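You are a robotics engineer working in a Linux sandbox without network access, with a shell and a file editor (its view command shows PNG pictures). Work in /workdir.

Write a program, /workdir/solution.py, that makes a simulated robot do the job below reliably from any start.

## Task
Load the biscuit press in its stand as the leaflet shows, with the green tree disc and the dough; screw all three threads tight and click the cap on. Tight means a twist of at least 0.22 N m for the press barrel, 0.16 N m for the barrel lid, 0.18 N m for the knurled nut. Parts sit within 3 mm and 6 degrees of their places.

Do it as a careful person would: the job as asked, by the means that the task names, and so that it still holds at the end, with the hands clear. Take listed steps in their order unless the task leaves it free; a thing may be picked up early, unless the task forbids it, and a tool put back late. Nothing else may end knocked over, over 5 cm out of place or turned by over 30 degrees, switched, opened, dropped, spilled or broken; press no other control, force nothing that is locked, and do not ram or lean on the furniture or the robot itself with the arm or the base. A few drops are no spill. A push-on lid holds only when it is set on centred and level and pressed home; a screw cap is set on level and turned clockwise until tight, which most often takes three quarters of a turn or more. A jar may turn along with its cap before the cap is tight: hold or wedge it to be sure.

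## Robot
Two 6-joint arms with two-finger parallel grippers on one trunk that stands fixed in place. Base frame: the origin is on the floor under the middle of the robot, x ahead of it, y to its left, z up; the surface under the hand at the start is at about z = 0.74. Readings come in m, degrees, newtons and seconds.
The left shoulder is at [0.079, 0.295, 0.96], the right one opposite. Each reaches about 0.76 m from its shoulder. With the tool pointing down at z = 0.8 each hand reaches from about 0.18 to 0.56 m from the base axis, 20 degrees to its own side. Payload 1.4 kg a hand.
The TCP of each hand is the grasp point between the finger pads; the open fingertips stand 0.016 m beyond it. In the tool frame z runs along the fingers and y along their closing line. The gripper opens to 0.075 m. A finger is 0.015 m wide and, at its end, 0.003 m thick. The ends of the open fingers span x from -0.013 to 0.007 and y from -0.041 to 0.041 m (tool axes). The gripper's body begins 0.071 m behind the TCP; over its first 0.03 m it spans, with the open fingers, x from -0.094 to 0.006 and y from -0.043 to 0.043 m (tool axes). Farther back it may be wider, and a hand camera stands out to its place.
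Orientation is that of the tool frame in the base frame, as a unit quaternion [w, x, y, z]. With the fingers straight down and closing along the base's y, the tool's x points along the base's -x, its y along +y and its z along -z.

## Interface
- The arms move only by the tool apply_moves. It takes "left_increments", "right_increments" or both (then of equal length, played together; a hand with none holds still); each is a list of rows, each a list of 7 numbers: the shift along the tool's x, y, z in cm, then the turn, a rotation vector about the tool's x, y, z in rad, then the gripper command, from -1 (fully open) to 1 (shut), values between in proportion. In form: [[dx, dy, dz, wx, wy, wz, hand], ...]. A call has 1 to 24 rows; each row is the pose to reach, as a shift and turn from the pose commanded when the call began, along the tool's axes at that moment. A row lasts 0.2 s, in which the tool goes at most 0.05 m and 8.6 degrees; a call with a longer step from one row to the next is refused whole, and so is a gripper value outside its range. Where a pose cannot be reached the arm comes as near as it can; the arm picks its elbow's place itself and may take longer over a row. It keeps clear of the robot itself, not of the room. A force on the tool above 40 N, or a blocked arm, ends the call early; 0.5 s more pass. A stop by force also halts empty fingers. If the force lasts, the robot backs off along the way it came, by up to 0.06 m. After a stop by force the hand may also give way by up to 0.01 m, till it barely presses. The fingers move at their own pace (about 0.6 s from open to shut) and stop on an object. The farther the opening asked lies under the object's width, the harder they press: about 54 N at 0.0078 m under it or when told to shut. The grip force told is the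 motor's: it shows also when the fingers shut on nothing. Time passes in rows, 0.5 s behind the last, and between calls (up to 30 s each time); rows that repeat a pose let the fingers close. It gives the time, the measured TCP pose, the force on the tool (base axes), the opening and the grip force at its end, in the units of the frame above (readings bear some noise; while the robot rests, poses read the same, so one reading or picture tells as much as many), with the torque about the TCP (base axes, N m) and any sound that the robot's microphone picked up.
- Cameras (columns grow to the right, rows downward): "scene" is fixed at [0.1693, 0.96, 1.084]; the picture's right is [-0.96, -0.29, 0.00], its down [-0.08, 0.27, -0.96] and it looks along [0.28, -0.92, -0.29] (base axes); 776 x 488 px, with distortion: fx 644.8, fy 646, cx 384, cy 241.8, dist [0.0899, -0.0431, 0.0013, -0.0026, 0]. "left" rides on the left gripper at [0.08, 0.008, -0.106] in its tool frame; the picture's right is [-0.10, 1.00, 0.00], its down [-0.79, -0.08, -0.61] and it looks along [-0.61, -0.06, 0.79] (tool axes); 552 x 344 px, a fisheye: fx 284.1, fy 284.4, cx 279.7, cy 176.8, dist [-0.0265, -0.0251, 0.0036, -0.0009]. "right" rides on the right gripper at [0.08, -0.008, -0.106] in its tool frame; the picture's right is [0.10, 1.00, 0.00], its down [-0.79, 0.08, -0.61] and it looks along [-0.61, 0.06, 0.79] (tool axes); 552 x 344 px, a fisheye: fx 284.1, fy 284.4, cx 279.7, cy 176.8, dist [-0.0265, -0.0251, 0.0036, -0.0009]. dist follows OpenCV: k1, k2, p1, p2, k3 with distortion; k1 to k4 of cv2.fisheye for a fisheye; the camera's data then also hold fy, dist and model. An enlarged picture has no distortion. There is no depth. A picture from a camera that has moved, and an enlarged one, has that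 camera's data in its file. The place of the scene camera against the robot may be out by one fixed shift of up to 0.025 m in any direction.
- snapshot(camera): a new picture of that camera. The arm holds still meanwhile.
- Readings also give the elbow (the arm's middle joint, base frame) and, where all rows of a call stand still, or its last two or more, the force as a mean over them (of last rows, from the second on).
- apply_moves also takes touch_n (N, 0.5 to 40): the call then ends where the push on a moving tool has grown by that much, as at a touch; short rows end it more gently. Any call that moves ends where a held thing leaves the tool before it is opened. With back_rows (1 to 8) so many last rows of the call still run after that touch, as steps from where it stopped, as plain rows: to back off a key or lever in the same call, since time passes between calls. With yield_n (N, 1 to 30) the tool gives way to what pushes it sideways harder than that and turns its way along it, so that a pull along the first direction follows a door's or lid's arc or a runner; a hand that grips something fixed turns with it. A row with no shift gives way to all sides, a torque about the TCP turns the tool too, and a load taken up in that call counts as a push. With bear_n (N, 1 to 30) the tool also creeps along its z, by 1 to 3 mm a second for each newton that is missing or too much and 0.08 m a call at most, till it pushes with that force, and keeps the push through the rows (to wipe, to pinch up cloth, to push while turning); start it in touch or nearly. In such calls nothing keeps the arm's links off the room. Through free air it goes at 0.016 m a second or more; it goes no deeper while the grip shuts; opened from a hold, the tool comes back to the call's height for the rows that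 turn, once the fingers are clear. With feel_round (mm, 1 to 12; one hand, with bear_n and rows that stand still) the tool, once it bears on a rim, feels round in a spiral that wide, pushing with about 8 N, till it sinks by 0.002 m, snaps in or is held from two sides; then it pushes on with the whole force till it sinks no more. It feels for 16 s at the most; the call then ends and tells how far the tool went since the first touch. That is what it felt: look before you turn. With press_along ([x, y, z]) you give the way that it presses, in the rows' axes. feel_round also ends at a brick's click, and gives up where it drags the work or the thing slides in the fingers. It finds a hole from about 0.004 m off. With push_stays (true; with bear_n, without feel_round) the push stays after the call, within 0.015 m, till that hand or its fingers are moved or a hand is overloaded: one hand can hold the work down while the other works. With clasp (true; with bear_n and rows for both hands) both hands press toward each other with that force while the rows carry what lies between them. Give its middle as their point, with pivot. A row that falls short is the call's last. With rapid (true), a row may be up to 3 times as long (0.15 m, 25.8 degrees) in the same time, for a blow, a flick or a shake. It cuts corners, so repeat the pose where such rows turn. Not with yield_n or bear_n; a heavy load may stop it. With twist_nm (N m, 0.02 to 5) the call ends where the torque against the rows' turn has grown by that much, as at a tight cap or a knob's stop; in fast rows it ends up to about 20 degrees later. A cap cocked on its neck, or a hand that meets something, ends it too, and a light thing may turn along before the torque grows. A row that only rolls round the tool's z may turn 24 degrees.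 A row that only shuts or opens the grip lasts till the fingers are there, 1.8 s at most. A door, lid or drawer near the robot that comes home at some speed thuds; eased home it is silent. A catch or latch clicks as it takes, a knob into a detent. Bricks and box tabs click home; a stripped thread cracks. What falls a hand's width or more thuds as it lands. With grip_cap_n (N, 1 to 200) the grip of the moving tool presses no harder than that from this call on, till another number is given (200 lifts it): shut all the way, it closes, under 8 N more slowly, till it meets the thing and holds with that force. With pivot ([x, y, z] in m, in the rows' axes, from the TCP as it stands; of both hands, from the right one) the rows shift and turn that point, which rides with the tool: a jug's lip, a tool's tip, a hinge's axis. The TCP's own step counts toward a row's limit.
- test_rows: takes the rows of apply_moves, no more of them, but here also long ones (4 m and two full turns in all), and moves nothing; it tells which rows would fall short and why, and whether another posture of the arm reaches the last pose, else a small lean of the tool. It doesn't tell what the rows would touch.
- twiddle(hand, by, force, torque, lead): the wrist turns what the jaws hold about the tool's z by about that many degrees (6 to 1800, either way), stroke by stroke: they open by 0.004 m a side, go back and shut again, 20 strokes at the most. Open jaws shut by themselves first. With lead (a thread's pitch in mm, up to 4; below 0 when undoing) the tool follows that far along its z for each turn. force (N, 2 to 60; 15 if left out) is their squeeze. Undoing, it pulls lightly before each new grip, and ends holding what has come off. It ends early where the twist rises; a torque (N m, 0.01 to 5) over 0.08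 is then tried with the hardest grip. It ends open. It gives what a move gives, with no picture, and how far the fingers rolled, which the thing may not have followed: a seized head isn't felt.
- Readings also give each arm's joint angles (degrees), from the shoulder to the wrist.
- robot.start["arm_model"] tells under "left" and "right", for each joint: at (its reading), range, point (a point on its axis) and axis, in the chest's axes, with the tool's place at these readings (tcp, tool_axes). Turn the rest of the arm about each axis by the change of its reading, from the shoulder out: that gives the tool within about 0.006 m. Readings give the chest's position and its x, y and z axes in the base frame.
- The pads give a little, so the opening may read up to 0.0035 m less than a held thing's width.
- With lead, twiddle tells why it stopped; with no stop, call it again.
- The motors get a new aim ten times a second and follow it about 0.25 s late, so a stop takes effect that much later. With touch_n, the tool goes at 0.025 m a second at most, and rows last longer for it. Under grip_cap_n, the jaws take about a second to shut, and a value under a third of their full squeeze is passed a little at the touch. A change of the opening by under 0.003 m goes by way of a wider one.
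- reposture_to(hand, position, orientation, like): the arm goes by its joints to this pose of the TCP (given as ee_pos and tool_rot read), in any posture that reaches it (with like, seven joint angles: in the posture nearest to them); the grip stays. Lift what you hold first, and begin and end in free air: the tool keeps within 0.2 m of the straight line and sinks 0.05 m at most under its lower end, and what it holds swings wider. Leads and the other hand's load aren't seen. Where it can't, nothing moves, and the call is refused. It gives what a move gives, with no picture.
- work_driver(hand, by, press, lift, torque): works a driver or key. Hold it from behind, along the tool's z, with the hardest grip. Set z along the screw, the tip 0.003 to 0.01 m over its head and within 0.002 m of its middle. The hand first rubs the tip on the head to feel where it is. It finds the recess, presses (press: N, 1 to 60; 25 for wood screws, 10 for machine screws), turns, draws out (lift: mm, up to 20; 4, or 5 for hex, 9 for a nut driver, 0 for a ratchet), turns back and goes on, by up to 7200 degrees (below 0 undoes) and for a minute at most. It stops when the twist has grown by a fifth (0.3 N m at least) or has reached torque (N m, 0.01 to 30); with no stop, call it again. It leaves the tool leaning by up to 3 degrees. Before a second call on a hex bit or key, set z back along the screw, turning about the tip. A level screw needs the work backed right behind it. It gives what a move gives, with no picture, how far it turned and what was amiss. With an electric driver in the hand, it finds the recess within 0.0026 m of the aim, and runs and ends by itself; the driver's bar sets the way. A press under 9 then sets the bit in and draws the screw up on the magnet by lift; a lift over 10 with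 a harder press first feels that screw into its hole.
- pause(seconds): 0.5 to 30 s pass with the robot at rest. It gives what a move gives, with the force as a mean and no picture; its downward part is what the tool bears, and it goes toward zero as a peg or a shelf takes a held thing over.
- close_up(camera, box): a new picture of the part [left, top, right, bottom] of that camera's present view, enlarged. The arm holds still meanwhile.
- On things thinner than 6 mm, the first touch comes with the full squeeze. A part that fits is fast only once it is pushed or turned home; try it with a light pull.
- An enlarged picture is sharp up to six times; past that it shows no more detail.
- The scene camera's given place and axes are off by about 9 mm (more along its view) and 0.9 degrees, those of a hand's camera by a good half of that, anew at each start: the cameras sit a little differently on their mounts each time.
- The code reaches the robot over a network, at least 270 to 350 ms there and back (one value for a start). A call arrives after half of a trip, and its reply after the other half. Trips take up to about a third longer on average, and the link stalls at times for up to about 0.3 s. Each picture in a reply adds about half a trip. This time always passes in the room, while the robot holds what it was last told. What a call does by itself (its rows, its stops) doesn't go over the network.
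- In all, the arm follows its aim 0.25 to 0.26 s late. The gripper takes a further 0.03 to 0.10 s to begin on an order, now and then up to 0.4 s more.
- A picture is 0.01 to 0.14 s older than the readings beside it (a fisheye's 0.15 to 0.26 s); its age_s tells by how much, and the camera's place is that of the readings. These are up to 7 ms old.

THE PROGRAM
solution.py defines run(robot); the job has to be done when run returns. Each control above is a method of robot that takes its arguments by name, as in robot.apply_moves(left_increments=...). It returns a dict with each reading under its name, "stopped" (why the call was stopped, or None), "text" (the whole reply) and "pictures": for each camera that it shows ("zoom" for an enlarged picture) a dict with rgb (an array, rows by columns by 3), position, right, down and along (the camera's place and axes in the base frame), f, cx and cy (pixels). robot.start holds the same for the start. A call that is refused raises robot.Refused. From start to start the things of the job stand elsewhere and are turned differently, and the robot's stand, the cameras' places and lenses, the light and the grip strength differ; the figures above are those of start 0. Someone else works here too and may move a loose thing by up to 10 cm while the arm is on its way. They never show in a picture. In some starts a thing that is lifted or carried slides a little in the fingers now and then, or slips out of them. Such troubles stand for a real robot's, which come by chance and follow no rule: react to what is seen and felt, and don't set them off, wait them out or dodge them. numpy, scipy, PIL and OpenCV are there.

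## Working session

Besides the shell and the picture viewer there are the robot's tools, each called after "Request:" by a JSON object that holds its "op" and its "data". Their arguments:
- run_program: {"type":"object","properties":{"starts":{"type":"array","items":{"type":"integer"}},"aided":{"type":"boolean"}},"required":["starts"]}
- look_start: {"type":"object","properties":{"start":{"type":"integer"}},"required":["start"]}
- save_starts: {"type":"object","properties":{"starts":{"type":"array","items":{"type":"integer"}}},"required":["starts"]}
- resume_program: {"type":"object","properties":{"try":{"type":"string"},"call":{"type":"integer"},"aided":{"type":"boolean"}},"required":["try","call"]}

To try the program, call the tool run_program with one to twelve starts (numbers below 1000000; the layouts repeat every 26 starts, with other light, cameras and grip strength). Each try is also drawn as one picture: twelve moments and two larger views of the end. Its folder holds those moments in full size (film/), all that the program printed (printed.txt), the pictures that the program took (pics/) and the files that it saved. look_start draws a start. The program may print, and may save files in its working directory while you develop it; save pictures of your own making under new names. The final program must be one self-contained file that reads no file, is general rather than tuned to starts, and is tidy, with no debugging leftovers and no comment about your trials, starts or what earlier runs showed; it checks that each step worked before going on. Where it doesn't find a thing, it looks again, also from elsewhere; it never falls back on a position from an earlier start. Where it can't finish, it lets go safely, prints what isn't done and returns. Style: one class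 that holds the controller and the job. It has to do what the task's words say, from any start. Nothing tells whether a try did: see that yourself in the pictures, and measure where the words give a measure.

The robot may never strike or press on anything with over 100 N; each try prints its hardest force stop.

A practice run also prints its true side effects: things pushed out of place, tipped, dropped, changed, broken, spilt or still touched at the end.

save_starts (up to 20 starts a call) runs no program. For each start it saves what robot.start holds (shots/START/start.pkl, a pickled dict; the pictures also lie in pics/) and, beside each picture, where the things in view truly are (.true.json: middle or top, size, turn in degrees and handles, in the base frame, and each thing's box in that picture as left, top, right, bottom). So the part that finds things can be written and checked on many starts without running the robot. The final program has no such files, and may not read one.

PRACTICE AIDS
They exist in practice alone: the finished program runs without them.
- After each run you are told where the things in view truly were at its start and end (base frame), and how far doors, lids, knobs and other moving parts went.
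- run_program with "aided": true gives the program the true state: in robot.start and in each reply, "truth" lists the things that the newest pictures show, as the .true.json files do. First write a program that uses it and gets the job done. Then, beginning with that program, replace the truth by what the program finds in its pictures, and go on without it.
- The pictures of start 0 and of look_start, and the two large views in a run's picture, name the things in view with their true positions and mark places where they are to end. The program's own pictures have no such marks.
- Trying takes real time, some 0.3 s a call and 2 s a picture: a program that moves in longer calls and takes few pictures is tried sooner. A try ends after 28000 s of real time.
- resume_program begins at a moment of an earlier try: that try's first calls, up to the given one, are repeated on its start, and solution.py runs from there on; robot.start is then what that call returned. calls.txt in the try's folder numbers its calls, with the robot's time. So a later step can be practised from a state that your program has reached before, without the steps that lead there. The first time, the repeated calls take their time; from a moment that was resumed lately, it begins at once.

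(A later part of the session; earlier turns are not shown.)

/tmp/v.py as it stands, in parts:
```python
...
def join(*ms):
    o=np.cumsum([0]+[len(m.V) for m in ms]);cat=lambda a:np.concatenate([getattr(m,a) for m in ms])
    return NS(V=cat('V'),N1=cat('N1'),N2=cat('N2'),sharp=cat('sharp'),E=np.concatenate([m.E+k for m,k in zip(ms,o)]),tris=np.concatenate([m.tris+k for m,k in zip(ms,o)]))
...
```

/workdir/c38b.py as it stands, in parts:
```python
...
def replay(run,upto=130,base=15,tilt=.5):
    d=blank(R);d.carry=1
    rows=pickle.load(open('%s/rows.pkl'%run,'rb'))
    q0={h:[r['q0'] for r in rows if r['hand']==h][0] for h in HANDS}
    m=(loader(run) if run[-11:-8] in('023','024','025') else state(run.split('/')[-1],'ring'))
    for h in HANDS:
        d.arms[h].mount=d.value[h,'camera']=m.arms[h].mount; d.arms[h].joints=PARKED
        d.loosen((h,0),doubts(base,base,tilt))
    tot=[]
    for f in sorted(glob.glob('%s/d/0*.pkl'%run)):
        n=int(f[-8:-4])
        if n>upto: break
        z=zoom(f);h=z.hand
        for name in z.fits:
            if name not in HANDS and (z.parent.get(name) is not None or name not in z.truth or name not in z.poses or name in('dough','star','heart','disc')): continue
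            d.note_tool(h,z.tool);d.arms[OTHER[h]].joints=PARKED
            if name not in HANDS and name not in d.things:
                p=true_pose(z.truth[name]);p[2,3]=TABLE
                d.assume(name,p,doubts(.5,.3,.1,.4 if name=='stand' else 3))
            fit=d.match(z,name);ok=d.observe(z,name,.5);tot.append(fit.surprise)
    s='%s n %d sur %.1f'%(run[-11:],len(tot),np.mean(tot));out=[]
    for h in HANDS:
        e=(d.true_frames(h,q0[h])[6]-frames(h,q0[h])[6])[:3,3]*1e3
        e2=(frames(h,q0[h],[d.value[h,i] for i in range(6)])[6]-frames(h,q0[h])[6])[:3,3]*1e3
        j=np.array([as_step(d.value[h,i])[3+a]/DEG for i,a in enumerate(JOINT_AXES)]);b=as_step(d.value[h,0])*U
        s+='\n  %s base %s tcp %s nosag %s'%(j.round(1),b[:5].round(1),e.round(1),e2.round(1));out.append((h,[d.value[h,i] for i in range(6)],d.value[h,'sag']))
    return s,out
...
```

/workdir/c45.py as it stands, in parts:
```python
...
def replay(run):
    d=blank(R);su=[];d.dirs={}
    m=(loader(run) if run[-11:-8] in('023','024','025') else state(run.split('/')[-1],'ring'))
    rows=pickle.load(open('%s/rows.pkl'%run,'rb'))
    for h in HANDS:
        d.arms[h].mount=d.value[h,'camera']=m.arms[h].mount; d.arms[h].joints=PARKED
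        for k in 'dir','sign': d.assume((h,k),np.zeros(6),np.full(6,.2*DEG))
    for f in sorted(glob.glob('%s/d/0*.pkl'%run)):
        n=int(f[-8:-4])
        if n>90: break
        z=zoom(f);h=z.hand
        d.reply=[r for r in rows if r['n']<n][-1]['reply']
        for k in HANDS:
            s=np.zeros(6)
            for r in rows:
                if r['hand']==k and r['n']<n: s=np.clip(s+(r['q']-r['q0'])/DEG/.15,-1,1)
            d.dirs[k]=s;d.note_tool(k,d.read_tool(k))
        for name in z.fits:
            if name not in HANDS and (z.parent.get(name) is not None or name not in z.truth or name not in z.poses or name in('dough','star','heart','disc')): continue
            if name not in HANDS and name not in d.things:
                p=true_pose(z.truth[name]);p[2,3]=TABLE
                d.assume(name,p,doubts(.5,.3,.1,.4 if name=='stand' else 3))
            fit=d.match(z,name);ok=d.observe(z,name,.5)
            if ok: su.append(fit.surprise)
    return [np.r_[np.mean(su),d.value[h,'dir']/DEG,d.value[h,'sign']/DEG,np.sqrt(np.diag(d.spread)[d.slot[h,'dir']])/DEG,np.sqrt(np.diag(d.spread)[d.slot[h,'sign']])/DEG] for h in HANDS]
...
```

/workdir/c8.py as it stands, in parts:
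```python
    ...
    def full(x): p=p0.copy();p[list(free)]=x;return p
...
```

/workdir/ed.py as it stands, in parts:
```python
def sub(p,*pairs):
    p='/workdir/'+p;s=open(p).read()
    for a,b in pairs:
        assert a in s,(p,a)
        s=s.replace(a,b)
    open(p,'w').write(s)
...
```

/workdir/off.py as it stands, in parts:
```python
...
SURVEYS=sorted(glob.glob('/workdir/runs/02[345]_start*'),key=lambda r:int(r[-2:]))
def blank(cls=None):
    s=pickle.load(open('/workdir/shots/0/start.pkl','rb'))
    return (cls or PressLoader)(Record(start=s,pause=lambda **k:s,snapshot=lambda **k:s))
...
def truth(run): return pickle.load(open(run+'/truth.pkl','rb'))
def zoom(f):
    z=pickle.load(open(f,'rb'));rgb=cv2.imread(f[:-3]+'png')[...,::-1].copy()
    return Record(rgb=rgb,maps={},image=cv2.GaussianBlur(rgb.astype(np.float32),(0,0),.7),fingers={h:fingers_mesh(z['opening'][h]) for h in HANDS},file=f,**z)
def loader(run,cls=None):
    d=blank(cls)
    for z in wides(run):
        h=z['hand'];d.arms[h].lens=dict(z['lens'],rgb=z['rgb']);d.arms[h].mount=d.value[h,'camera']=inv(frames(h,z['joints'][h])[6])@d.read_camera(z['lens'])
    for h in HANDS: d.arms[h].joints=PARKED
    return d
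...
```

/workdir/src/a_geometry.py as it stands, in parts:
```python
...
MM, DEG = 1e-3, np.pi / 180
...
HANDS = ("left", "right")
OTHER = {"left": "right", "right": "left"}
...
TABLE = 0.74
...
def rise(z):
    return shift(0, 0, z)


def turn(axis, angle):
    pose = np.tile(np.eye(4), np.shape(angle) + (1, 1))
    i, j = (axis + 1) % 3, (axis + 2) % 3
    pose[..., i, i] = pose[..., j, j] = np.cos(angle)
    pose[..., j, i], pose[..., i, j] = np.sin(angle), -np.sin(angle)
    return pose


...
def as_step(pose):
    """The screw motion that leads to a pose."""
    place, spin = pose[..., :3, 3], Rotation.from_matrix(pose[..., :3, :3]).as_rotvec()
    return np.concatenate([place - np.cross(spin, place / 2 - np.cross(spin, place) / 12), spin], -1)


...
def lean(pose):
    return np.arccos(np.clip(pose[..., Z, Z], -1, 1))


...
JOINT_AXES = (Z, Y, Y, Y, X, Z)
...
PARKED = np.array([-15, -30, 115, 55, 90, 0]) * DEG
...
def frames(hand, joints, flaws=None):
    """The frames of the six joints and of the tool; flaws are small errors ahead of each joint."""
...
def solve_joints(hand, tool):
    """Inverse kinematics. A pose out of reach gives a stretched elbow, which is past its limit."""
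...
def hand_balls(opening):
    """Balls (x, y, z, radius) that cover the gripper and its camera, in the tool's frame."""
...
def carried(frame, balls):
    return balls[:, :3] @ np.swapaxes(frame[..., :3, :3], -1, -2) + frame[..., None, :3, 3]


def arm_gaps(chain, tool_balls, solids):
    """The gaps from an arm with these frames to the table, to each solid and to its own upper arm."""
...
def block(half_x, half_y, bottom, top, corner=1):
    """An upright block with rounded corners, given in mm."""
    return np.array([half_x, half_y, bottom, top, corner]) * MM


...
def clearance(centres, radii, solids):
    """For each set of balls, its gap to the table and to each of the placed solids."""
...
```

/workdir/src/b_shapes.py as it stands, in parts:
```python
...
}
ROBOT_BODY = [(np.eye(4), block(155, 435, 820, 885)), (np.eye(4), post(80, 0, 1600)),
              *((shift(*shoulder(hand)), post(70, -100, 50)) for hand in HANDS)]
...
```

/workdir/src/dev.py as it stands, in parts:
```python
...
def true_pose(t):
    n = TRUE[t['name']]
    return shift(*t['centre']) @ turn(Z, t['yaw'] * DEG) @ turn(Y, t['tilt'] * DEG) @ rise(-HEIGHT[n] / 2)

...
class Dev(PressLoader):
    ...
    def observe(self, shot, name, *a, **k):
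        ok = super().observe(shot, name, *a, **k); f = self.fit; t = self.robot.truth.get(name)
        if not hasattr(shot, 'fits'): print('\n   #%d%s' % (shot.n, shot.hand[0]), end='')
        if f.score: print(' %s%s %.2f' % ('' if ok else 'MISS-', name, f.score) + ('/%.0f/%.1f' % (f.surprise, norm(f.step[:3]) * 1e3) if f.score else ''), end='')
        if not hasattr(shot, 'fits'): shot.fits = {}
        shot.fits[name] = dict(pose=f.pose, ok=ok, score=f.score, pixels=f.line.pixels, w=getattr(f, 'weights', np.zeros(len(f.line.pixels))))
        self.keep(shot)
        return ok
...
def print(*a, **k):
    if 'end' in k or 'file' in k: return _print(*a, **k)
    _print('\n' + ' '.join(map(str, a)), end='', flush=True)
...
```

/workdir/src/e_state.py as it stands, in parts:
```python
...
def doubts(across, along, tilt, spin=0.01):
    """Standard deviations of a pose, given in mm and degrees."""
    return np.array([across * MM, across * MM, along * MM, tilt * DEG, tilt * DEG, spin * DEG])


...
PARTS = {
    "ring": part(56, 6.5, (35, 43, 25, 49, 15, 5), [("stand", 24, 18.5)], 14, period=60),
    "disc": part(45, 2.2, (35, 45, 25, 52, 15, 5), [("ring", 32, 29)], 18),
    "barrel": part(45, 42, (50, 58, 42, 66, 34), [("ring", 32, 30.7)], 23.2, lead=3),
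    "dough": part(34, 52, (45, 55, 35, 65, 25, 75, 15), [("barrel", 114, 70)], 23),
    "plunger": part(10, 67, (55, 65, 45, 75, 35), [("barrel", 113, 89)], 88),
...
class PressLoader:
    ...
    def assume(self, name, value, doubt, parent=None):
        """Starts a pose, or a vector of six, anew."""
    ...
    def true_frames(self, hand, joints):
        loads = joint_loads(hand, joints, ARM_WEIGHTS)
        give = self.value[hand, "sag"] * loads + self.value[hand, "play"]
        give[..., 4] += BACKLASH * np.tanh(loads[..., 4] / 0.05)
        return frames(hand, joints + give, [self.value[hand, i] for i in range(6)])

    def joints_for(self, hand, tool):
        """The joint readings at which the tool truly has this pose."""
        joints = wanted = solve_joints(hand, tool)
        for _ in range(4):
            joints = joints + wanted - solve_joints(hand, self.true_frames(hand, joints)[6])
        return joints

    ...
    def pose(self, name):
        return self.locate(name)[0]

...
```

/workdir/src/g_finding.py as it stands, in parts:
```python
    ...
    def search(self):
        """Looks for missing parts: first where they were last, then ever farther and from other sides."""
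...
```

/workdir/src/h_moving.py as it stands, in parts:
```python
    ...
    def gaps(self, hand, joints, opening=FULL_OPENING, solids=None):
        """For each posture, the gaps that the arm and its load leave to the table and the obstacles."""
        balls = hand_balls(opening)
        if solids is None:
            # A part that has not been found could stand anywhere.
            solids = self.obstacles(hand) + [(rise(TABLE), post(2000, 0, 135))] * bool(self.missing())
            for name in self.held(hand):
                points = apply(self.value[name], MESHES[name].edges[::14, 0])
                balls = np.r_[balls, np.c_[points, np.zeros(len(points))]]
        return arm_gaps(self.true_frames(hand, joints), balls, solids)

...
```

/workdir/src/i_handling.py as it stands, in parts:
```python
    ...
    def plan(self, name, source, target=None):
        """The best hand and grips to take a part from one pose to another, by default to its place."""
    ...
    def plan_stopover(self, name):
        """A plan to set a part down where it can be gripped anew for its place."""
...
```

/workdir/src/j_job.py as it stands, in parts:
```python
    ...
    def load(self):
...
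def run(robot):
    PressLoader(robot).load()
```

```bash
cd /workdir; export OMP_NUM_THREADS=1 OPENBLAS_NUM_THREADS=1; cat > c48.py <<'EOF'
from off import *
import re
D=pickle.load(open('runs/037_start90/probe.pkl','rb'))
data=[]
for h,T,g,r in D:
    t=r['text']
    if t.startswith('every'): data.append((h,T,g,0.))
    else:
        m=re.search(r"row 2 \(row 2: the arm would meet the robot's body; short by ([0-9.]+) m",t)
        if m and 'no clear posture' in t: data.append((h,T,g,float(m.group(1))))
pickle.dump(data,open('body.pkl','wb'))
a=np.array([(g,s) for _,_,g,s in data])*1e3
for lo in range(-10,50,4):
    k=(a[:,0]>=lo)&(a[:,0]<lo+4); print(lo,k.sum(),(a[k,1]>0).sum(),np.sort(a[k,1][a[k,1]>0]).round())
balls=hand_balls(.075)
for h,T,g,s in data:
    if (s>0 and g>.016) or (s==0 and g<.008):
        j=solve_joints(h,T);c=carried(T,balls);G=clearance(c[:,None],balls[:,3:],ROBOT_BODY)[:,1:];i,k=np.unravel_index(G.argmin(),G.shape)
        print(h[0],'g %.0f short %.0f'%(g*1e3,s*1e3),(j/DEG).round(),'ball',(balls[i]*1e3).round(),'at',(c[i]*1e3).round(),k,'%.0f'%(G.min()*1e3))
EOF
python3 c48.py
```

```text
-10 32 26 [ 4.  7. 10. 13. 16. 16. 17. 18. 19. 19. 21. 21. 24. 27. 28. 29. 30. 31. 34. 35. 40. 43. 46. 68. 70. 99.]
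-6 45 34 [ 4.  6.  7. 10. 12. 12. 12. 13. 15. 15. 15. 15. 18. 19. 20. 20. 21. 21. 21. 22. 22. 24. 24. 24. 24. 25. 27. 28. 28. 29. 29. 29. 41. 44.]
-2 40 21 [ 4.  7.  9.  9.  9. 10. 12. 15. 15. 15. 16. 16. 16. 16. 22. 24. 24. 27. 29. 31. 34.]
2 47 26 [ 3.  4.  4.  7.  7.  7.  7.  8.  9. 12. 13. 13. 13. 13. 15. 16. 16. 16. 18. 18. 19. 19. 19. 21. 26. 31.]
6 29 12 [ 4.  4.  4.  4.  6.  6.  6.  6. 15. 18. 18. 20.]
10 38 6 [ 3.  6. 15. 16. 18. 33.]
14 25 2 [13. 31.]
18 25 0 []
22 29 0 []
26 34 0 []
30 27 0 []
34 27 0 []
38 20 0 []
42 14 0 []
46 23 0 []
l g 1 short 0 [ 42.  11. 136.  36.  60. -94.] ball [-53. -50. -48.  10.] at [166. 121. 876.] 0 1
l g 6 short 0 [-15.  16. 141.  31.  90.   0.] ball [  86.   10. -114.   14.] at [154. 335. 905.] 0 6
l g -6 short 0 [-62.  15. 162. -20.  37. -61.] ball [ -44.    0. -145.   40.] at [167. 465. 894.] 0 -6
l g -2 short 0 [ 50.  36. 110.  34.  90.  25.] ball [  92.  -10. -122.   14.] at [167.  70. 884.] 0 -2
l g 1 short 0 [ 23.  18. 139.  16.  92.  21.] ball [  92.  -10. -122.   14.] at [170. 193. 873.] 0 1
l g 4 short 0 [-40.  -1. 154.  18.  70. -66.] ball [  50.    0. -119.   16.] at [146. 455. 881.] 0 4
r g 3 short 0 [64. 44. 82. 45. 97. 41.] ball [  86.  -10. -114.   14.] at [152.  46. 902.] 0 3
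l g 4 short 0 [ 53.  31. 119.  31.  79.  87.] ball [  86.  -10. -114.   14.] at [153. -50. 903.] 0 4
l g 5 short 0 [-18.  10. 148.  14.  94.  27.] ball [  92.   10. -122.   14.] at [174. 285. 877.] 0 5
r g -7 short 0 [ 59.  29. 112.  28.  92.  12.] ball [  86.   10. -114.   14.] at [159. -66. 890.] 0 -7
r g -2 short 0 [59. 48. 83. 48. 90. 32.] ball [  86.   10. -114.   14.] at [165.  28. 890.] 0 -2
l g -7 short 0 [  7.  -7. 153.  16.  95.  14.] ball [  86.  -10. -114.   14.] at [152. 253. 892.] 0 -7
r g 2 short 0 [ 49.  42. 104.  45.  82.  35.] ball [  86.   10. -114.   14.] at [167. -46. 895.] 0 2
l g -1 short 0 [ 38.  20. 135.  24.  93.  81.] ball [  92.   10. -122.   14.] at [168.  52. 884.] 0 -1
l g 6 short 0 [ 44.  22. 131.  26. 110.  87.] ball [  92.   10. -122.   14.] at [175.  32. 849.] 0 6
r g -4 short 0 [ 70.  59.  70.  21. 103.  21.] ball [  92.   10. -122.   14.] at [164. 123. 816.] 0 -4
l g -2 short 0 [ 39.  13. 142.  26.  90.   6.] ball [  86.  -10. -114.   14.] at [128. 214. 897.] 0 -2
l g -1 short 0 [-44.  28. 151.  16.  49.  68.] ball [ -44.    0. -175.   40.] at [194. 439. 884.] 0 -1
l g -3 short 0 [-13.  -4. 155.  25.  84. -55.] ball [  86.  -10. -114.   14.] at [136. 416. 896.] 0 -3
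l g 5 short 0 [ 40.  13. 137.  26.  54. -83.] ball [-79. -52. -60.  10.] at [165.  89. 896.] 0 5
l g 0 short 0 [  5.   1. 148.  20.  86. -18.] ball [  86.  -10. -114.   14.] at [164. 317. 895.] 0 0
r g 8 short 0 [ 64.  50.  84.  43.  77. 105.] ball [ -4. -50. -48.  10.] at [172. 104. 823.] 0 8
r g -4 short 0 [71. 50. 75. 51. 95. 55.] ball [  86.  -10. -114.   14.] at [ 97.  95. 895.] 0 -4
l g 0 short 0 [-17.   3. 145.  20.  84. -24.] ball [  86.  -10. -114.   14.] at [166. 372. 894.] 0 0
r g 1 short 0 [65. 43. 92. 45. 87. 87.] ball [  86.  -10. -114.   14.] at [108. 119. 900.] 0 1
l g 1 short 0 [ 29.   6. 158.  -5.  79. -26.] ball [  92.  -10. -122.   14.] at [170. 285. 840.] 0 1
l g -4 short 0 [-37.  -3. 150.  19.  91.   4.] ball [  86.  -10. -114.   14.] at [145. 342. 895.] 0 -4
l g -3 short 0 [-21.  17. 142.  28.  89.   5.] ball [  86.   10. -114.   14.] at [152. 333. 896.] 0 -3
l g -0 short 0 [ 47.  26. 127.  32.  82.  53.] ball [  50.    0. -119.   16.] at [157.  74. 900.] 0 -0
l g 1 short 0 [ 51.  23. 122.  31.  64. -82.] ball [-79. -52. -60.  10.] at [166.  32. 882.] 0 1
r g 8 short 0 [ 57.  29. 112.  37.  78. 104.] ball [ -4. -50. -48.  10.] at [173.   8. 862.] 0 8
l g 5 short 0 [ -5. -12. 156.  22. 109.  52.] ball [  92.   10. -122.   14.] at [174. 229. 889.] 0 5
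l g 2 short 0 [-15.  -5. 149.  39. 104. 104.] ball [-79.  52. -60.  10.] at [165. 377. 892.] 0 2
l g 6 short 0 [ 43.  10. 138.  38. 111. 107.] ball [  92.   10. -122.   14.] at [175.  44. 877.] 0 6
l g 4 short 0 [-25.   1. 144.  39. 110. 103.] ball [-79.  52. -60.  10.] at [165. 413. 895.] 0 4
l g 4 short 0 [  2.   8. 144.  25.  90.   4.] ball [  86.   10. -114.   14.] at [163. 298. 901.] 0 4
l g 6 short 0 [-53.  16. 142.  24.  83.  67.] ball [-29.  52. -60.  10.] at [171. 438. 830.] 0 6
l g 8 short 0 [ -9.  -1. 151.  23.  96.  41.] ball [  86.   10. -114.   14.] at [174. 245. 895.] 0 8
l g -3 short 0 [ -6.  -2. 156.  10.  73. -45.] ball [  92.  -10. -122.   14.] at [166. 382. 865.] 0 -3
l g 4 short 0 [ 43.  16. 129.  33. 103.  80.] ball [  92.   10. -122.   14.] at [168.  39. 898.] 0 4
l g -6 short 0 [ 59.  37. 107.  40.  88.  22.] ball [  86.  -10. -114.   14.] at [139.  59. 893.] 0 -6
l g 6 short 0 [ 35.   4. 150.  37. 134. 107.] ball [  92.   10. -122.   14.] at [175. 140. 827.] 0 6
l g 5 short 0 [ 57.  34. 104.  40.  91.  24.] ball [  86.  -10. -114.   14.] at [152.  41. 904.] 0 5
l g -6 short 0 [ 64.  31. 104.  37.  80. -48.] ball [-79. -52. -60.  10.] at [157. -77. 889.] 0 -6
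r g -0 short 0 [ 64.  36. 102.  45.  86.  53.] ball [  92.   10. -122.   14.] at [ 90.  26. 927.] 1 -0
l g -1 short 0 [ 55.  18. 122.  36.  80. -70.] ball [-79. -52. -60.  10.] at [163.  34. 889.] 0 -1
l g -8 short 0 [-37.  -3. 151.  17.  92.   8.] ball [  86.  -10. -114.   14.] at [155. 339. 891.] 0 -8
l g 7 short 0 [ 27.  25. 139.  35.  96. -18.] ball [  86.  -10. -114.   14.] at [164. 287. 904.] 0 7
l g 8 short 0 [ -27.   -5.  149.   39.   74. -102.] ball [ -4. -52. -60.  10.] at [173. 379. 873.] 0 8
l g -3 short 0 [ 41.   7. 138.  35. 113.  90.] ball [  92.   10. -122.   14.] at [166.  66. 887.] 0 -3
r g 5 short 0 [ 59.  41.  92.  49.  57. -94.] ball [-79.  52. -60.  10.] at [168.  47. 892.] 0 5
l g 5 short 0 [-33.  19. 139.  16.  91.   7.] ball [  92.   10. -122.   14.] at [174. 367. 873.] 0 5
l g 7 short 0 [ 20.  18. 139.  40.  87.  10.] ball [  92.   10. -122.   14.] at [139. 255. 937.] 2 7
r g 3 short 0 [58. 46. 95. 47. 75. 60.] ball [  50.    0. -119.   16.] at [168.  45. 899.] 0 3
l g -1 short 0 [ 39.  -6. 151.  20.  96.  20.] ball [  86.  -10. -114.   14.] at [109. 197. 898.] 0 -1
l g 6 short 0 [ -8.   1. 157.  15.  72. -66.] ball [  92.  -10. -122.   14.] at [175. 419. 861.] 0 6
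r g 5 short 0 [ 57.  30. 105.  38. 101.  59.] ball [  86.  -10. -114.   14.] at [150.  11. 904.] 0 5
l g 5 short 0 [-34.  15. 139.  18.  83. -43.] ball [  86.  -10. -114.   14.] at [156. 454. 872.] 0 5
l g 0 short 0 [-26.   3. 145.  23.  77. -56.] ball [  86.  -10. -114.   14.] at [160. 448. 888.] 0 0
l g 7 short 0 [-32.  10. 141.  25.  85. -48.] ball [  86.  -10. -114.   14.] at [143. 453. 895.] 0 7
l g -2 short 0 [ 30.  -3. 154.  23.  94.  27.] ball [  86.  -10. -114.   14.] at [ 99. 203. 897.] 0 -2
l g 0 short 0 [-15.  15. 143.  28.  90.   4.] ball [  86.  -10. -114.   14.] at [154. 306. 899.] 0 0
l g 6 short 0 [-18.  -2. 152.  28. 118.  85.] ball [-79.  52. -60.  10.] at [171. 423. 890.] 0 6
l g 17 short 13 [ 40.  14. 151.  28. 137. 108.] ball [  92.   10. -122.   14.] at [167. 133. 792.] 0 17
l g 3 short 0 [  33.   16.  138.   33.   51. -100.] ball [-79. -52. -60.  10.] at [168. 129. 889.] 0 3
l g -10 short 0 [ 10.  16. 143.  22.  90.  11.] ball [  92.   10. -122.   14.] at [156. 266. 889.] 0 -10
r g -4 short 0 [ 67.  42. 100.  11.  95.  10.] ball [  92.   10. -122.   14.] at [165.  14. 832.] 0 -4
l g 4 short 0 [-26.   5. 150.  15.  69. -61.] ball [  92.  -10. -122.   14.] at [162. 451. 862.] 0 4
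l g 6 short 0 [-57.  26. 134.  32.  81.  41.] ball [ -4.  52. -60.  10.] at [163. 449. 825.] 0 6
```

```bash
cd /workdir; export OMP_NUM_THREADS=1 OPENBLAS_NUM_THREADS=1; cat > c49.py <<'EOF'
from off import *
from scipy.optimize import minimize
data=pickle.load(open('body.pkl','rb'))
balls=hand_balls(.075)
J=np.array([11.1,-13.6,152.2,39.6,95.8,84.5])*DEG;T=frames('left',J)[6];print(clearance(carried(T,balls),balls[:,3],ROBOT_BODY)*1e3)
Ts=np.array([T for _,T,_,_ in data]);y=np.array([s>0 for *_,s in data]);S=np.array([s for *_,s in data])
grp=np.where(balls[:,2]>-.04,0,np.where(balls[:,2]>-.065,1,np.where(balls[:,2]>-.1,2,np.where(balls[:,0]<0,3,4))))
C=carried(Ts,balls)
G=np.array([clearance(C[:,grp==k],balls[grp==k,3],ROBOT_BODY)[:,1:] for k in range(5)])*1e3  # grp, n, solid
for k in range(5):
    print(k,'least free gaps per solid',[np.sort(G[k,~y,s])[:4].round() for s in range(4)])
m=np.array([[G[k,~y,s].min() for s in range(4)] for k in range(5)]).clip(None,25)
ex=(G<m[:,None]).any((0,2));print('unexplained',(y&~ex).sum(),y.sum())
for i in np.flatnonzero(y&~ex): print(data[i][0][0],S[i],(solve_joints(data[i][0],Ts[i])/DEG).round(),G[:,i,0].round(),G[:,i,1:].min(1).round(),(Ts[i,:3,3]*1e3).round())
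EOF
python3 c49.py
```

```text
[ 71.91   3.73 135.98  37.51 376.39]
0 least free gaps per solid [array([5., 7., 8., 9.]), array([85., 86., 90., 90.]), array([48., 50., 50., 52.]), array([189., 194., 197., 201.])]
1 least free gaps per solid [array([-6., -1.,  1.,  1.]), array([76., 79., 83., 84.]), array([34., 38., 39., 41.]), array([162., 165., 170., 173.])]
2 least free gaps per solid [array([11., 12., 16., 16.]), array([87., 92., 93., 94.]), array([45., 48., 49., 50.]), array([163., 164., 164., 179.])]
3 least free gaps per solid [array([-6., -1., 10., 14.]), array([ 93., 105., 106., 108.]), array([50., 55., 56., 60.]), array([148., 153., 160., 171.])]
4 least free gaps per solid [array([-10.,  -8.,  -7.,  -7.]), array([-0., 11., 12., 32.]), array([-1.,  1.,  2.,  2.]), array([119., 120., 148., 151.])]
unexplained 51 127
l 0.008 [ 44.   5. 143.  24.  87. -25.] [10.  3. 14. 41. 11.] [117. 110. 112. 121.  35.] [218. 159. 800.]
l 0.01 [ 17.   9. 152.  23.  93. -37.] [14.  7. 21. 46. -4.] [64. 48. 53. 78. 22.] [208. 294. 773.]
r 0.004 [ 52.  34. 118.  20.  47. -79.] [ 15.   3.  22.  54. 112.] [ 90.  78.  97. 129. 189.] [217.  30. 765.]
l 0.013 [ 29.  10. 152.  33. 117. -59.] [11.  2. 12. 25. 62.] [41. 29. 40. 60. 77.] [222. 337. 814.]
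l 0.022 [-28.  32. 143.  35.  63.  38.] [ 6. -5. 12. 35. 38.] [53. 37. 45. 72. 49.] [198. 261. 781.]
r 0.044 [ 75.  56.  80.   7. 124.  37.] [68. 44. 31. -0. -5.] [115.  89.  76.  61.  90.] [269. 222. 768.]
l 0.007 [ 66.  47.  89.  47.  91. -15.] [18.  6. 17. 33. 31.] [ 93.  87. 100. 123. 111.] [221. -33. 770.]
r 0.028 [ 60.  20. 145. -24.  99.  12.] [44. 23. 21. 19. -2.] [114.  98.  97.  86.  81.] [249. -12. 770.]
l 0.007 [ -6. -17. 162.  20. 113.  57.] [15.  5. 12. 40. -7.] [57. 40. 42. 41. 39.] [227. 351. 807.]
l 0.031 [ 22.   7. 167. -14. 128.  58.] [65. 43. 38. 25. 14.] [107.  81.  67.  51.  76.] [270. 295. 764.]
l 0.018 [ 43.  36. 123.  45.  86.   9.] [17.  8. 25. 56.  7.] [114. 112. 129. 156.  62.] [178. 164. 767.]
l 0.006 [-10.  -5. 158.  23. 109.  77.] [14.  7. 17. 34. 40.] [57. 38. 45. 55. 78.] [224. 343. 787.]
l 0.013 [ -8.   5. 161.  15.  65.  88.] [16.  3. 11. 24. 59.] [67. 43. 40. 48. 89.] [228. 212. 793.]
l 0.024 [-12.  18. 154.  14. 113. -75.] [13. -3. 13. 39. 25.] [ 86.  64.  62.  73. 100.] [196. 435. 769.]
l 0.004 [ -2.   3. 159.  18.  92. -97.] [23.  9. 19. 34. 61.] [ 69.  45.  46.  58. 102.] [233. 355. 771.]
l 0.007 [ -8.  10. 154.  22. 124.  99.] [14.  3. 17. 39. 79.] [ 76.  58.  62.  72. 104.] [226. 382. 767.]
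l 0.004 [ 12.   2. 156.  28. 121. 102.] [16.  8. 18. 32. 42.] [53. 36. 44. 55. 91.] [226. 312. 780.]
l 0.013 [-35.   4. 148.  28.  89.  84.] [27.  3. 13. 39. 94.] [ 87.  75.  85.  98. 126.] [252. 379. 796.]
l 0.004 [ 38.   8. 139.  38.  90.   1.] [10.  9. 22. 54. 36.] [110. 111. 107. 121.  12.] [198. 190. 814.]
l 0.004 [ 36.  -2. 159. -13.  86.  -6.] [64. 49. 47. 62. -9.] [166. 155. 139.  91.  41.] [274. 134. 804.]
l 0.016 [-62.  29. 141.  24.  52.  69.] [45. 18. 11. 20. 57.] [113.  97. 101. 115. 138.] [270. 404. 791.]
l 0.016 [ 15.  27. 145.  30. 107. -36.] [17.  3. 21. 50. 14.] [63. 47. 51. 79. 39.] [192. 341. 767.]
l 0.015 [ 57.  21. 126.  33.  90. -43.] [14.  1. 11. 32. 69.] [100.  78.  89. 109. 126.] [231.  96. 793.]
l 0.007 [ 30.  -6. 153.  24.  82. -44.] [11.  3. 14. 42. 17.] [72. 62. 67. 77. 39.] [220. 214. 804.]
l 0.009 [ 31.   9. 150.  21. 107.  92.] [34. 21. 29. 47. -1.] [ 93.  76.  82.  94. 100.] [238. 200. 767.]
r 0.004 [ 66.  51.  76.  46.  73. -64.] [ 25.   2.  15.  47. 108.] [139. 109. 108. 130. 199.] [242. 136. 785.]
l 0.01 [ 41.  29. 130.  27.  43. -97.] [ 10.   1.  20.  53. 110.] [102.  93. 111. 142. 205.] [208.  46. 766.]
l 0.018 [ 22.  34. 143.  32. 117. -39.] [17.  2. 18. 44. 31.] [64. 48. 52. 78. 54.] [198. 351. 770.]
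l 0.018 [ 59.  30. 122.  40. 103. -49.] [27.  3. 11. 28. 74.] [119.  86.  91. 100. 148.] [248. 123. 785.]
l 0.007 [ 27.  22. 161.  -0. 127. -84.] [43. 22. 14.  5. 62.] [91. 67. 55. 49. 87.] [254. 352. 775.]
l 0.006 [ -15.   18.  155.   27.   38. -113.] [15.  7. 17. 29. 53.] [63. 43. 44. 54. 88.] [225. 235. 774.]
l 0.009 [ 38.   2. 148.  26.  86. -43.] [10.  3. 14. 36. 31.] [80. 71. 80. 97. 50.] [219. 200. 798.]
l 0.015 [ 26.   9. 158.  12. 103. -98.] [42.  9. 13. 30. 89.] [ 88.  64.  58.  68. 115.] [265. 289. 771.]
l 0.013 [ -5.  13. 150.  27. 103. -50.] [ 7.  5. 22. 51. 14.] [58. 41. 51. 78. 60.] [194. 382. 780.]
l 0.015 [  3.  -6. 169.  -6. 128.  55.] [35. 20. 22. 31.  0.] [88. 63. 52. 36. 54.] [249. 364. 786.]
l 0.016 [ 34.  26. 140.  17.  38. -94.] [ 6. -1. 18. 49. 98.] [107. 105. 125. 140. 169.] [206.  77. 762.]
l 0.018 [  2.  21. 138.  47. 105. -29.] [ 7. 16. 39. 71. 53.] [43. 42. 64. 96. 39.] [187. 361. 809.]
l 0.009 [ 54.  13. 134.  27.  86. -35.] [ 9.  2. 12. 32. 42.] [ 96.  80.  91. 111.  89.] [219. 104. 800.]
r 0.004 [ 64.  25. 119.   5.  77. -21.] [ 9.  2. 12. 37. 38.] [ 95.  84.  92.  99. 120.] [220.  78. 807.]
l 0.006 [ 51.  17. 129.  33.  89. 103.] [12.  8. 20. 49. 17.] [102. 100. 109. 131.  55.] [211.  42. 801.]
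r 0.006 [ 66.  43.  95.  53. 101. -45.] [29.  7. 14. 32. 82.] [104.  87.  97. 109. 153.] [254. -21. 791.]
l 0.006 [ 60.  35. 115.  35.  95. -49.] [39. 12. 20. 39. 84.] [109.  86.  95. 112. 168.] [253.  66. 763.]
l 0.012 [ 48.  22. 137.  16.  78. 117.] [12.  4. 18. 42. 18.] [ 90.  88. 104. 132.  87.] [211.  23. 775.]
l 0.003 [  2.   4. 160.  14. 109. -97.] [27. 11. 21. 35. 71.] [ 76.  52.  47.  57. 105.] [241. 389. 788.]
l 0.04 [ 27.   3. 169. -25.  82. -13.] [47. 26. 25. 25. -8.] [136. 114.  91.  51.  33.] [248. 186. 764.]
l 0.015 [ 59.  33. 122.  40. 105. -45.] [33. 11. 12. 26. 69.] [122.  89.  93. 100. 139.] [245. 135. 776.]
l 0.013 [ 40.  14. 151.  28. 137. 108.] [35. 17. 19. 20. 17.] [ 75.  58.  63.  74. 106.] [248. 262. 780.]
l 0.004 [  2. -10. 155.  36.  73. -96.] [ 6. -4. 15. 37. 56.] [37. 28. 38. 50. 87.] [220. 290. 806.]
l 0.004 [ 60.  38. 114.  42.  97. -27.] [26.  8. 18. 32. 43.] [ 97.  86.  96. 108. 125.] [224. 100. 762.]
l 0.003 [ 32.  22. 159.   5. 130. -81.] [44. 24. 14.  5. 65.] [88. 65. 57. 57. 91.] [262. 338. 786.]
l 0.033 [ 38.   8. 159.   4. 137.  78.] [59. 39. 34. 21. 11.] [101.  78.  72.  71.  98.] [269. 252. 777.]
```

```bash
cd /workdir; export OMP_NUM_THREADS=1 OPENBLAS_NUM_THREADS=1; cat > c50.py <<'EOF'
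"""per-layout arm errors from the saved surveys -> arms.pkl"""
from off import *
from multiprocessing import Pool
def replay(run):
    d=blank();m=loader(run)
    for h in HANDS:
        d.arms[h].mount=d.value[h,'camera']=m.arms[h].mount; d.arms[h].joints=PARKED
    tot=[]
    for f in sorted(glob.glob('%s/d/0*.pkl'%run)):
        z=zoom(f);h=z.hand
        for name in z.fits:
            if name not in HANDS and (z.parent.get(name) is not None or name not in z.truth or name not in z.poses or name in('dough','star','heart','disc')): continue
            d.arms[h].joints=solve_joints(h,z.tool);d.arms[OTHER[h]].joints=PARKED
            d.assume((h,'play'),np.zeros(6),np.full(6,.1*DEG))
            if name not in HANDS and name not in d.things:
                p=true_pose(z.truth[name]);p[2,3]=TABLE
                d.assume(name,p,doubts(.5,.3,.1,.4 if name=='stand' else 3))
            tot.append(d.observe(z,name,.5))
    s='%d ok %d/%d'%(int(run[-2:])%26,sum(tot),len(tot))
    for h in HANDS:
        j=np.array([as_step(d.value[h,i])[3+a]/DEG for i,a in enumerate(JOINT_AXES)]);b=as_step(d.value[h,0])*U
        s+='  %s base %s'%(j.round(1),b[:3].round())
    return s,int(run[-2:])%26,{k:v for k,v in d.value.items() if isinstance(k,tuple) and k[1]!='play'}
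with Pool(2) as p: o=p.map(replay,SURVEYS)
print('\n'.join(s for s,*_ in o));pickle.dump({k:v for _,k,v in o},open('arms.pkl','wb'))
EOF
time python3 c50.py
```

```text
0 ok 20/20  [-0.  -0.3  0.3  0.9 -1.  -0.1] base [ 6. -3. -1.]  [-0.5 -0.2  0.2 -0.2 -1.4 -1.4] base [ 0. -0.  1.]
1 ok 18/18  [ 0.3 -0.4  0.1  0.2 -0.8  1.1] base [-0. -6. -1.]  [ 0.4 -0.2  0.1 -1.4  0.6 -2.4] base [-5.  2.  2.]
2 ok 20/20  [ 0.1 -0.2  0.  -0.1 -0.2  4.8] base [-1. -4.  1.]  [ 0.1 -0.5  0.2 -0.1  0.8  6.6] base [ 2. -3. -0.]
3 ok 19/20  [ 0.2 -0.4  0.   0.4  0.9  1.7] base [ 2. -1. -0.]  [ 0.3 -0.4 -0.2 -4.3  0.6 -0.6] base [-18.   0.   2.]
4 ok 16/18  [ 0.6 -0.1  0.1  3.3  2.6 -1.4] base [14.  4.  1.]  [-0.2 -0.4 -0.1 -2.7 -0.2 -4.4] base [-12.   3.   1.]
5 ok 19/19  [-0.1 -0.8  0.2 -3.6 -2.3  3.8] base [-14.  -9.   1.]  [ 0.4 -0.3  0.2  2.6  1.9  0.2] base [13.  2. -0.]
6 ok 19/20  [ 0.4 -0.7 -0.2 -3.2  0.6 -0.5] base [-14.   0.   2.]  [ 0.1 -0.3  0.2  2.5 -0.2  0.2] base [12. -2. -1.]
7 ok 19/20  [ 0.  -0.4  0.4  4.9  0.   0.3] base [23. -1. -3.]  [ 0.1 -0.4  0.  -0.7  0.2 -2.9] base [-2.  1. -1.]
8 ok 19/20  [ 0.2 -0.6 -0.1 -2.9 -1.  -1.9] base [-15.  -2.   0.]  [ 0.3 -0.4  0.  -0.2  0.1  2. ] base [-1. -2.  0.]
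9 ok 18/19  [ 0.3 -0.7  0.1 -3.5  0.5 -2.3] base [-14.   2.   0.]  [ 0.2 -0.5  0.4  2.7 -0.4  0.9] base [14. -3. -3.]
10 ok 19/20  [ 0.  -0.4  0.2  0.7 -1.5 -0.7] base [ 2. -5. -0.]  [ 0.1 -0.4  0.1 -0.2  1.3 -3.3] base [0. 5. 1.]
11 ok 20/20  [-0.3 -0.5  0.2 -0.2 -2.8  6.5] base [ -1. -11.   1.]  [ 0.5 -0.2  0.4  3.8  1.7 -0.1] base [19.  2. -1.]
12 ok 18/19  [-0.1 -0.   0.   0.5  0.5 -0.4] base [1. 2. 1.]  [-0.1 -0.4 -0.4 -6.1 -0.8  1. ] base [-27.  -3.   3.]
13 ok 20/20  [-0.3 -0.7  0.3  2.7 -1.2 -0.2] base [13. -2. -2.]  [-0.   0.   0.2 -2.6 -0.7  1.4] base [-8. -3.  4.]
14 ok 20/20  [ 0.1 -0.   0.3 -0.4 -0.8 -0.5] base [ 1. -2.  2.]  [-0.6  0.   0.1  0.2 -2.3 -1.1] base [ 2. -3.  0.]
15 ok 20/20  [ 0.1 -0.5 -0.  -3.4 -0.2  0.6] base [-15.  -2.   3.]  [ 0.1  0.1  0.5  2.8 -0.5 -4.8] base [16.  4.  1.]
16 ok 19/19  [ 0.8 -0.5  0.2  1.6  3.5  0.6] base [ 7.  2. -1.]  [-0.  -0.4  0.1 -0.8 -0.2 -3. ] base [-2.  2.  0.]
17 ok 19/19  [ 0.5 -0.  -0.2 -2.5  0.9  1.8] base [-14.  -3.   2.]  [-0.3 -0.4  0.2  0.4 -1.2 -0.8] base [ 4. -1. -1.]
18 ok 18/20  [-0.1 -0.5  0.2  2.3 -1.3 -1.8] base [ 9. -1. -0.]  [ 0.2 -0.2  0.2  1.8  0.7  0.4] base [7. 0. 1.]
19 ok 19/20  [-0.  -0.3  0.2  1.5 -0.1  0.5] base [ 7. -2. -1.]  [ 0.2 -0.2 -0.2 -0.5  1.3  2.4] base [-3.  1.  1.]
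20 ok 20/20  [ 0.2 -0.2  0.2  3.9 -0.9 -1.1] base [15. -5. -2.]  [-0.2 -0.2  0.  -3.5  0.3 -5.6] base [-14.   6.   1.]
21 ok 20/20  [ 0.1  0.1  0.  -0.6 -0.2 -1.3] base [-4. -2.  1.]  [-0.1 -0.3  0.1  1.5  0.5 -1.7] base [ 7.  3. -1.]
22 ok 20/20  [ 0.1 -0.1  0.1  0.8  0.8 -2.5] base [6. 3. 2.]  [-0.5 -0.1  0.5  3.7 -2.2  1.2] base [18. -2.  1.]
23 ok 18/18  [ 0.2 -0.2  0.2  0.8  0.8 -1.3] base [ 5.  1. -0.]  [ 0.3 -0.3  0.3  5.8  0.4 -2.8] base [27.  3. -3.]
24 ok 19/19  [-0.3 -0.6 -0.1 -2.3 -1.3  4.1] base [-9. -5.  0.]  [ 0.2 -0.5  0.2  0.1  1.2  2. ] base [2. 1. 1.]
25 ok 20/20  [ 0.2 -0.4  0.4  2.1 -0.9 -5.5] base [10. -1. -3.]  [-0.1 -0.1  0.2  0.7  0.1 -2.7] base [4. 3. 1.]
real	0m37.209s
user	0m57.199s
sys	0m1.746s
```

```bash
cd /workdir; export OMP_NUM_THREADS=1 OPENBLAS_NUM_THREADS=1; cp -r src old/src_1900; cat ed.py; python3 - <<'EOF'
from ed import *
sub('src/b_shapes.py',("ROBOT_BODY = [(np.eye(4), block(155, 435, 820, 885))","ROBOT_BODY = [(np.eye(4), block(155, 435, 780, 885))"))
sub('src/h_moving.py',('''        balls = hand_balls(opening)
        if solids is None:''','''        balls = hand_balls(opening)
        # The robot keeps its gripper, where it reads it to be, some way off its own body.
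        spare = clearance(carried(frames(hand, joints)[6], balls), balls[:, 3] + 0.014 * (balls[:, X] < 0.02), ROBOT_BODY)
        if solids is None:'''),
('''        return arm_gaps(self.true_frames(hand, joints), balls, solids)''','''        return np.c_[arm_gaps(self.true_frames(hand, joints), balls, solids), spare[:, 1:].min(1)]'''))
EOF
cat > c21.py <<'EOF'
from off import *
from multiprocessing import Pool
L=pickle.load(open('layouts.pkl','rb'));A=pickle.load(open('arms.pkl','rb'))
def setup(k):
    d=blank();d.bare=L[k][1];d.value.update(A[k])
    for n,p in L[k][0].items(): d.assume(n,p,doubts(1,1,1))
    return d
def one(k):
    d=setup(k)
    s='%2d %s '%(k,d.pose('stand')[:2,3])
    for n in PARTS:
        t=time.time();p=d.plan(n,d.pose(n))
        if p.cost==np.inf:
            p=d.plan_stopover(n);s+='VIA%s%.0fs'%(p.target[:2,3] if p.cost<np.inf else '',time.time()-t)
        if p.cost==np.inf: s+=n+':-------- '
        else:
            e=[d.joints_for(p.hand,T)[2]/DEG for T in (d.pose(n)@p.take,(d.pose('stand')@turn(Z,PARTS[n].yaw)@rise(PARTS[n].seat) if p.target is None else p.target)@p.put)]
            if p.cost>5 or p.target is not None or min(e)<48: s+='%s:%s%2.0f/%3.1f '%(n[:4],p.hand[0],180-lean(p.put)/DEG,p.cost)+('J3 %.0f,%.0f '%tuple(e) if min(e)<48 else '')
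        d.assume(n,rise(PARTS[n].seat)@turn(Z,90*DEG*(n=='bar')),doubts(1,1,1),'stand')
    return s
if __name__=='__main__':
    with Pool() as p: print('\n'.join(x for x in p.map(one,[int(a) for a in sys.argv[1:]] or range(26),1) if ':' in x))
EOF
time python3 c21.py
```

```text
def sub(p,*pairs):
    p='/workdir/'+p;s=open(p).read()
    for a,b in pairs:
        assert a in s,(p,a)
        s=s.replace(a,b)
    open(p,'w').write(s)
def between(p,a,b,new):
    p='/workdir/'+p;s=open(p).read();i=s.index(a);j=s.index(b,i) if b else len(s);open(p,'w').write(s[:i]+new+s[j:])
 1 [0.39 0.04] ring:l43/5.0 J3 30,131 
 2 [ 0.56 -0.08] disc:l35/3.8 J3 88,41 
 4 [0.5  0.07] disc:r35/4.0 J3 41,68 VIA[ 0.49 -0.19]9sbar:r35/7.0 VIA[ 0.43 -0.13]4snut:r54/7.2 J3 30,143 VIA15scap:-------- 
 5 [0.35 0.04] bar:r48/5.1 
 8 [ 0.52 -0.  ] barr:l50/0.0 J3 44,98 
 9 [0.37 0.03] ring:r43/6.8 doug:l15/6.6 bar:r48/6.8 
10 [ 0.47 -0.03] ring:r35/2.8 J3 48,102 bar:r48/5.3 
12 [0.53 0.05] VIA[0.35 0.08]11sbar:r54/14.0 J3 31,126 
14 [0.42 0.16] disc:l45/4.2 J3 44,142 
16 [0.4  0.03] ring:r35/2.9 J3 39,108 
17 [ 0.52 -0.14] cap:r45/0.8 J3 35,95 
23 [0.39 0.12] VIA9sring:-------- doug:l75/5.2 
24 [0.63 0.03] ring:r43/2.8 J3 128,40 VIA[0.51 0.22]5sbar:r45/12.8 J3 49,31 cap:l52/1.2 J3 53,47 
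25 [0.54 0.04] VIA[ 0.57 -0.13]8sbar:r35/6.7 
real	0m45.664s
user	1m21.997s
sys	0m0.168s
```

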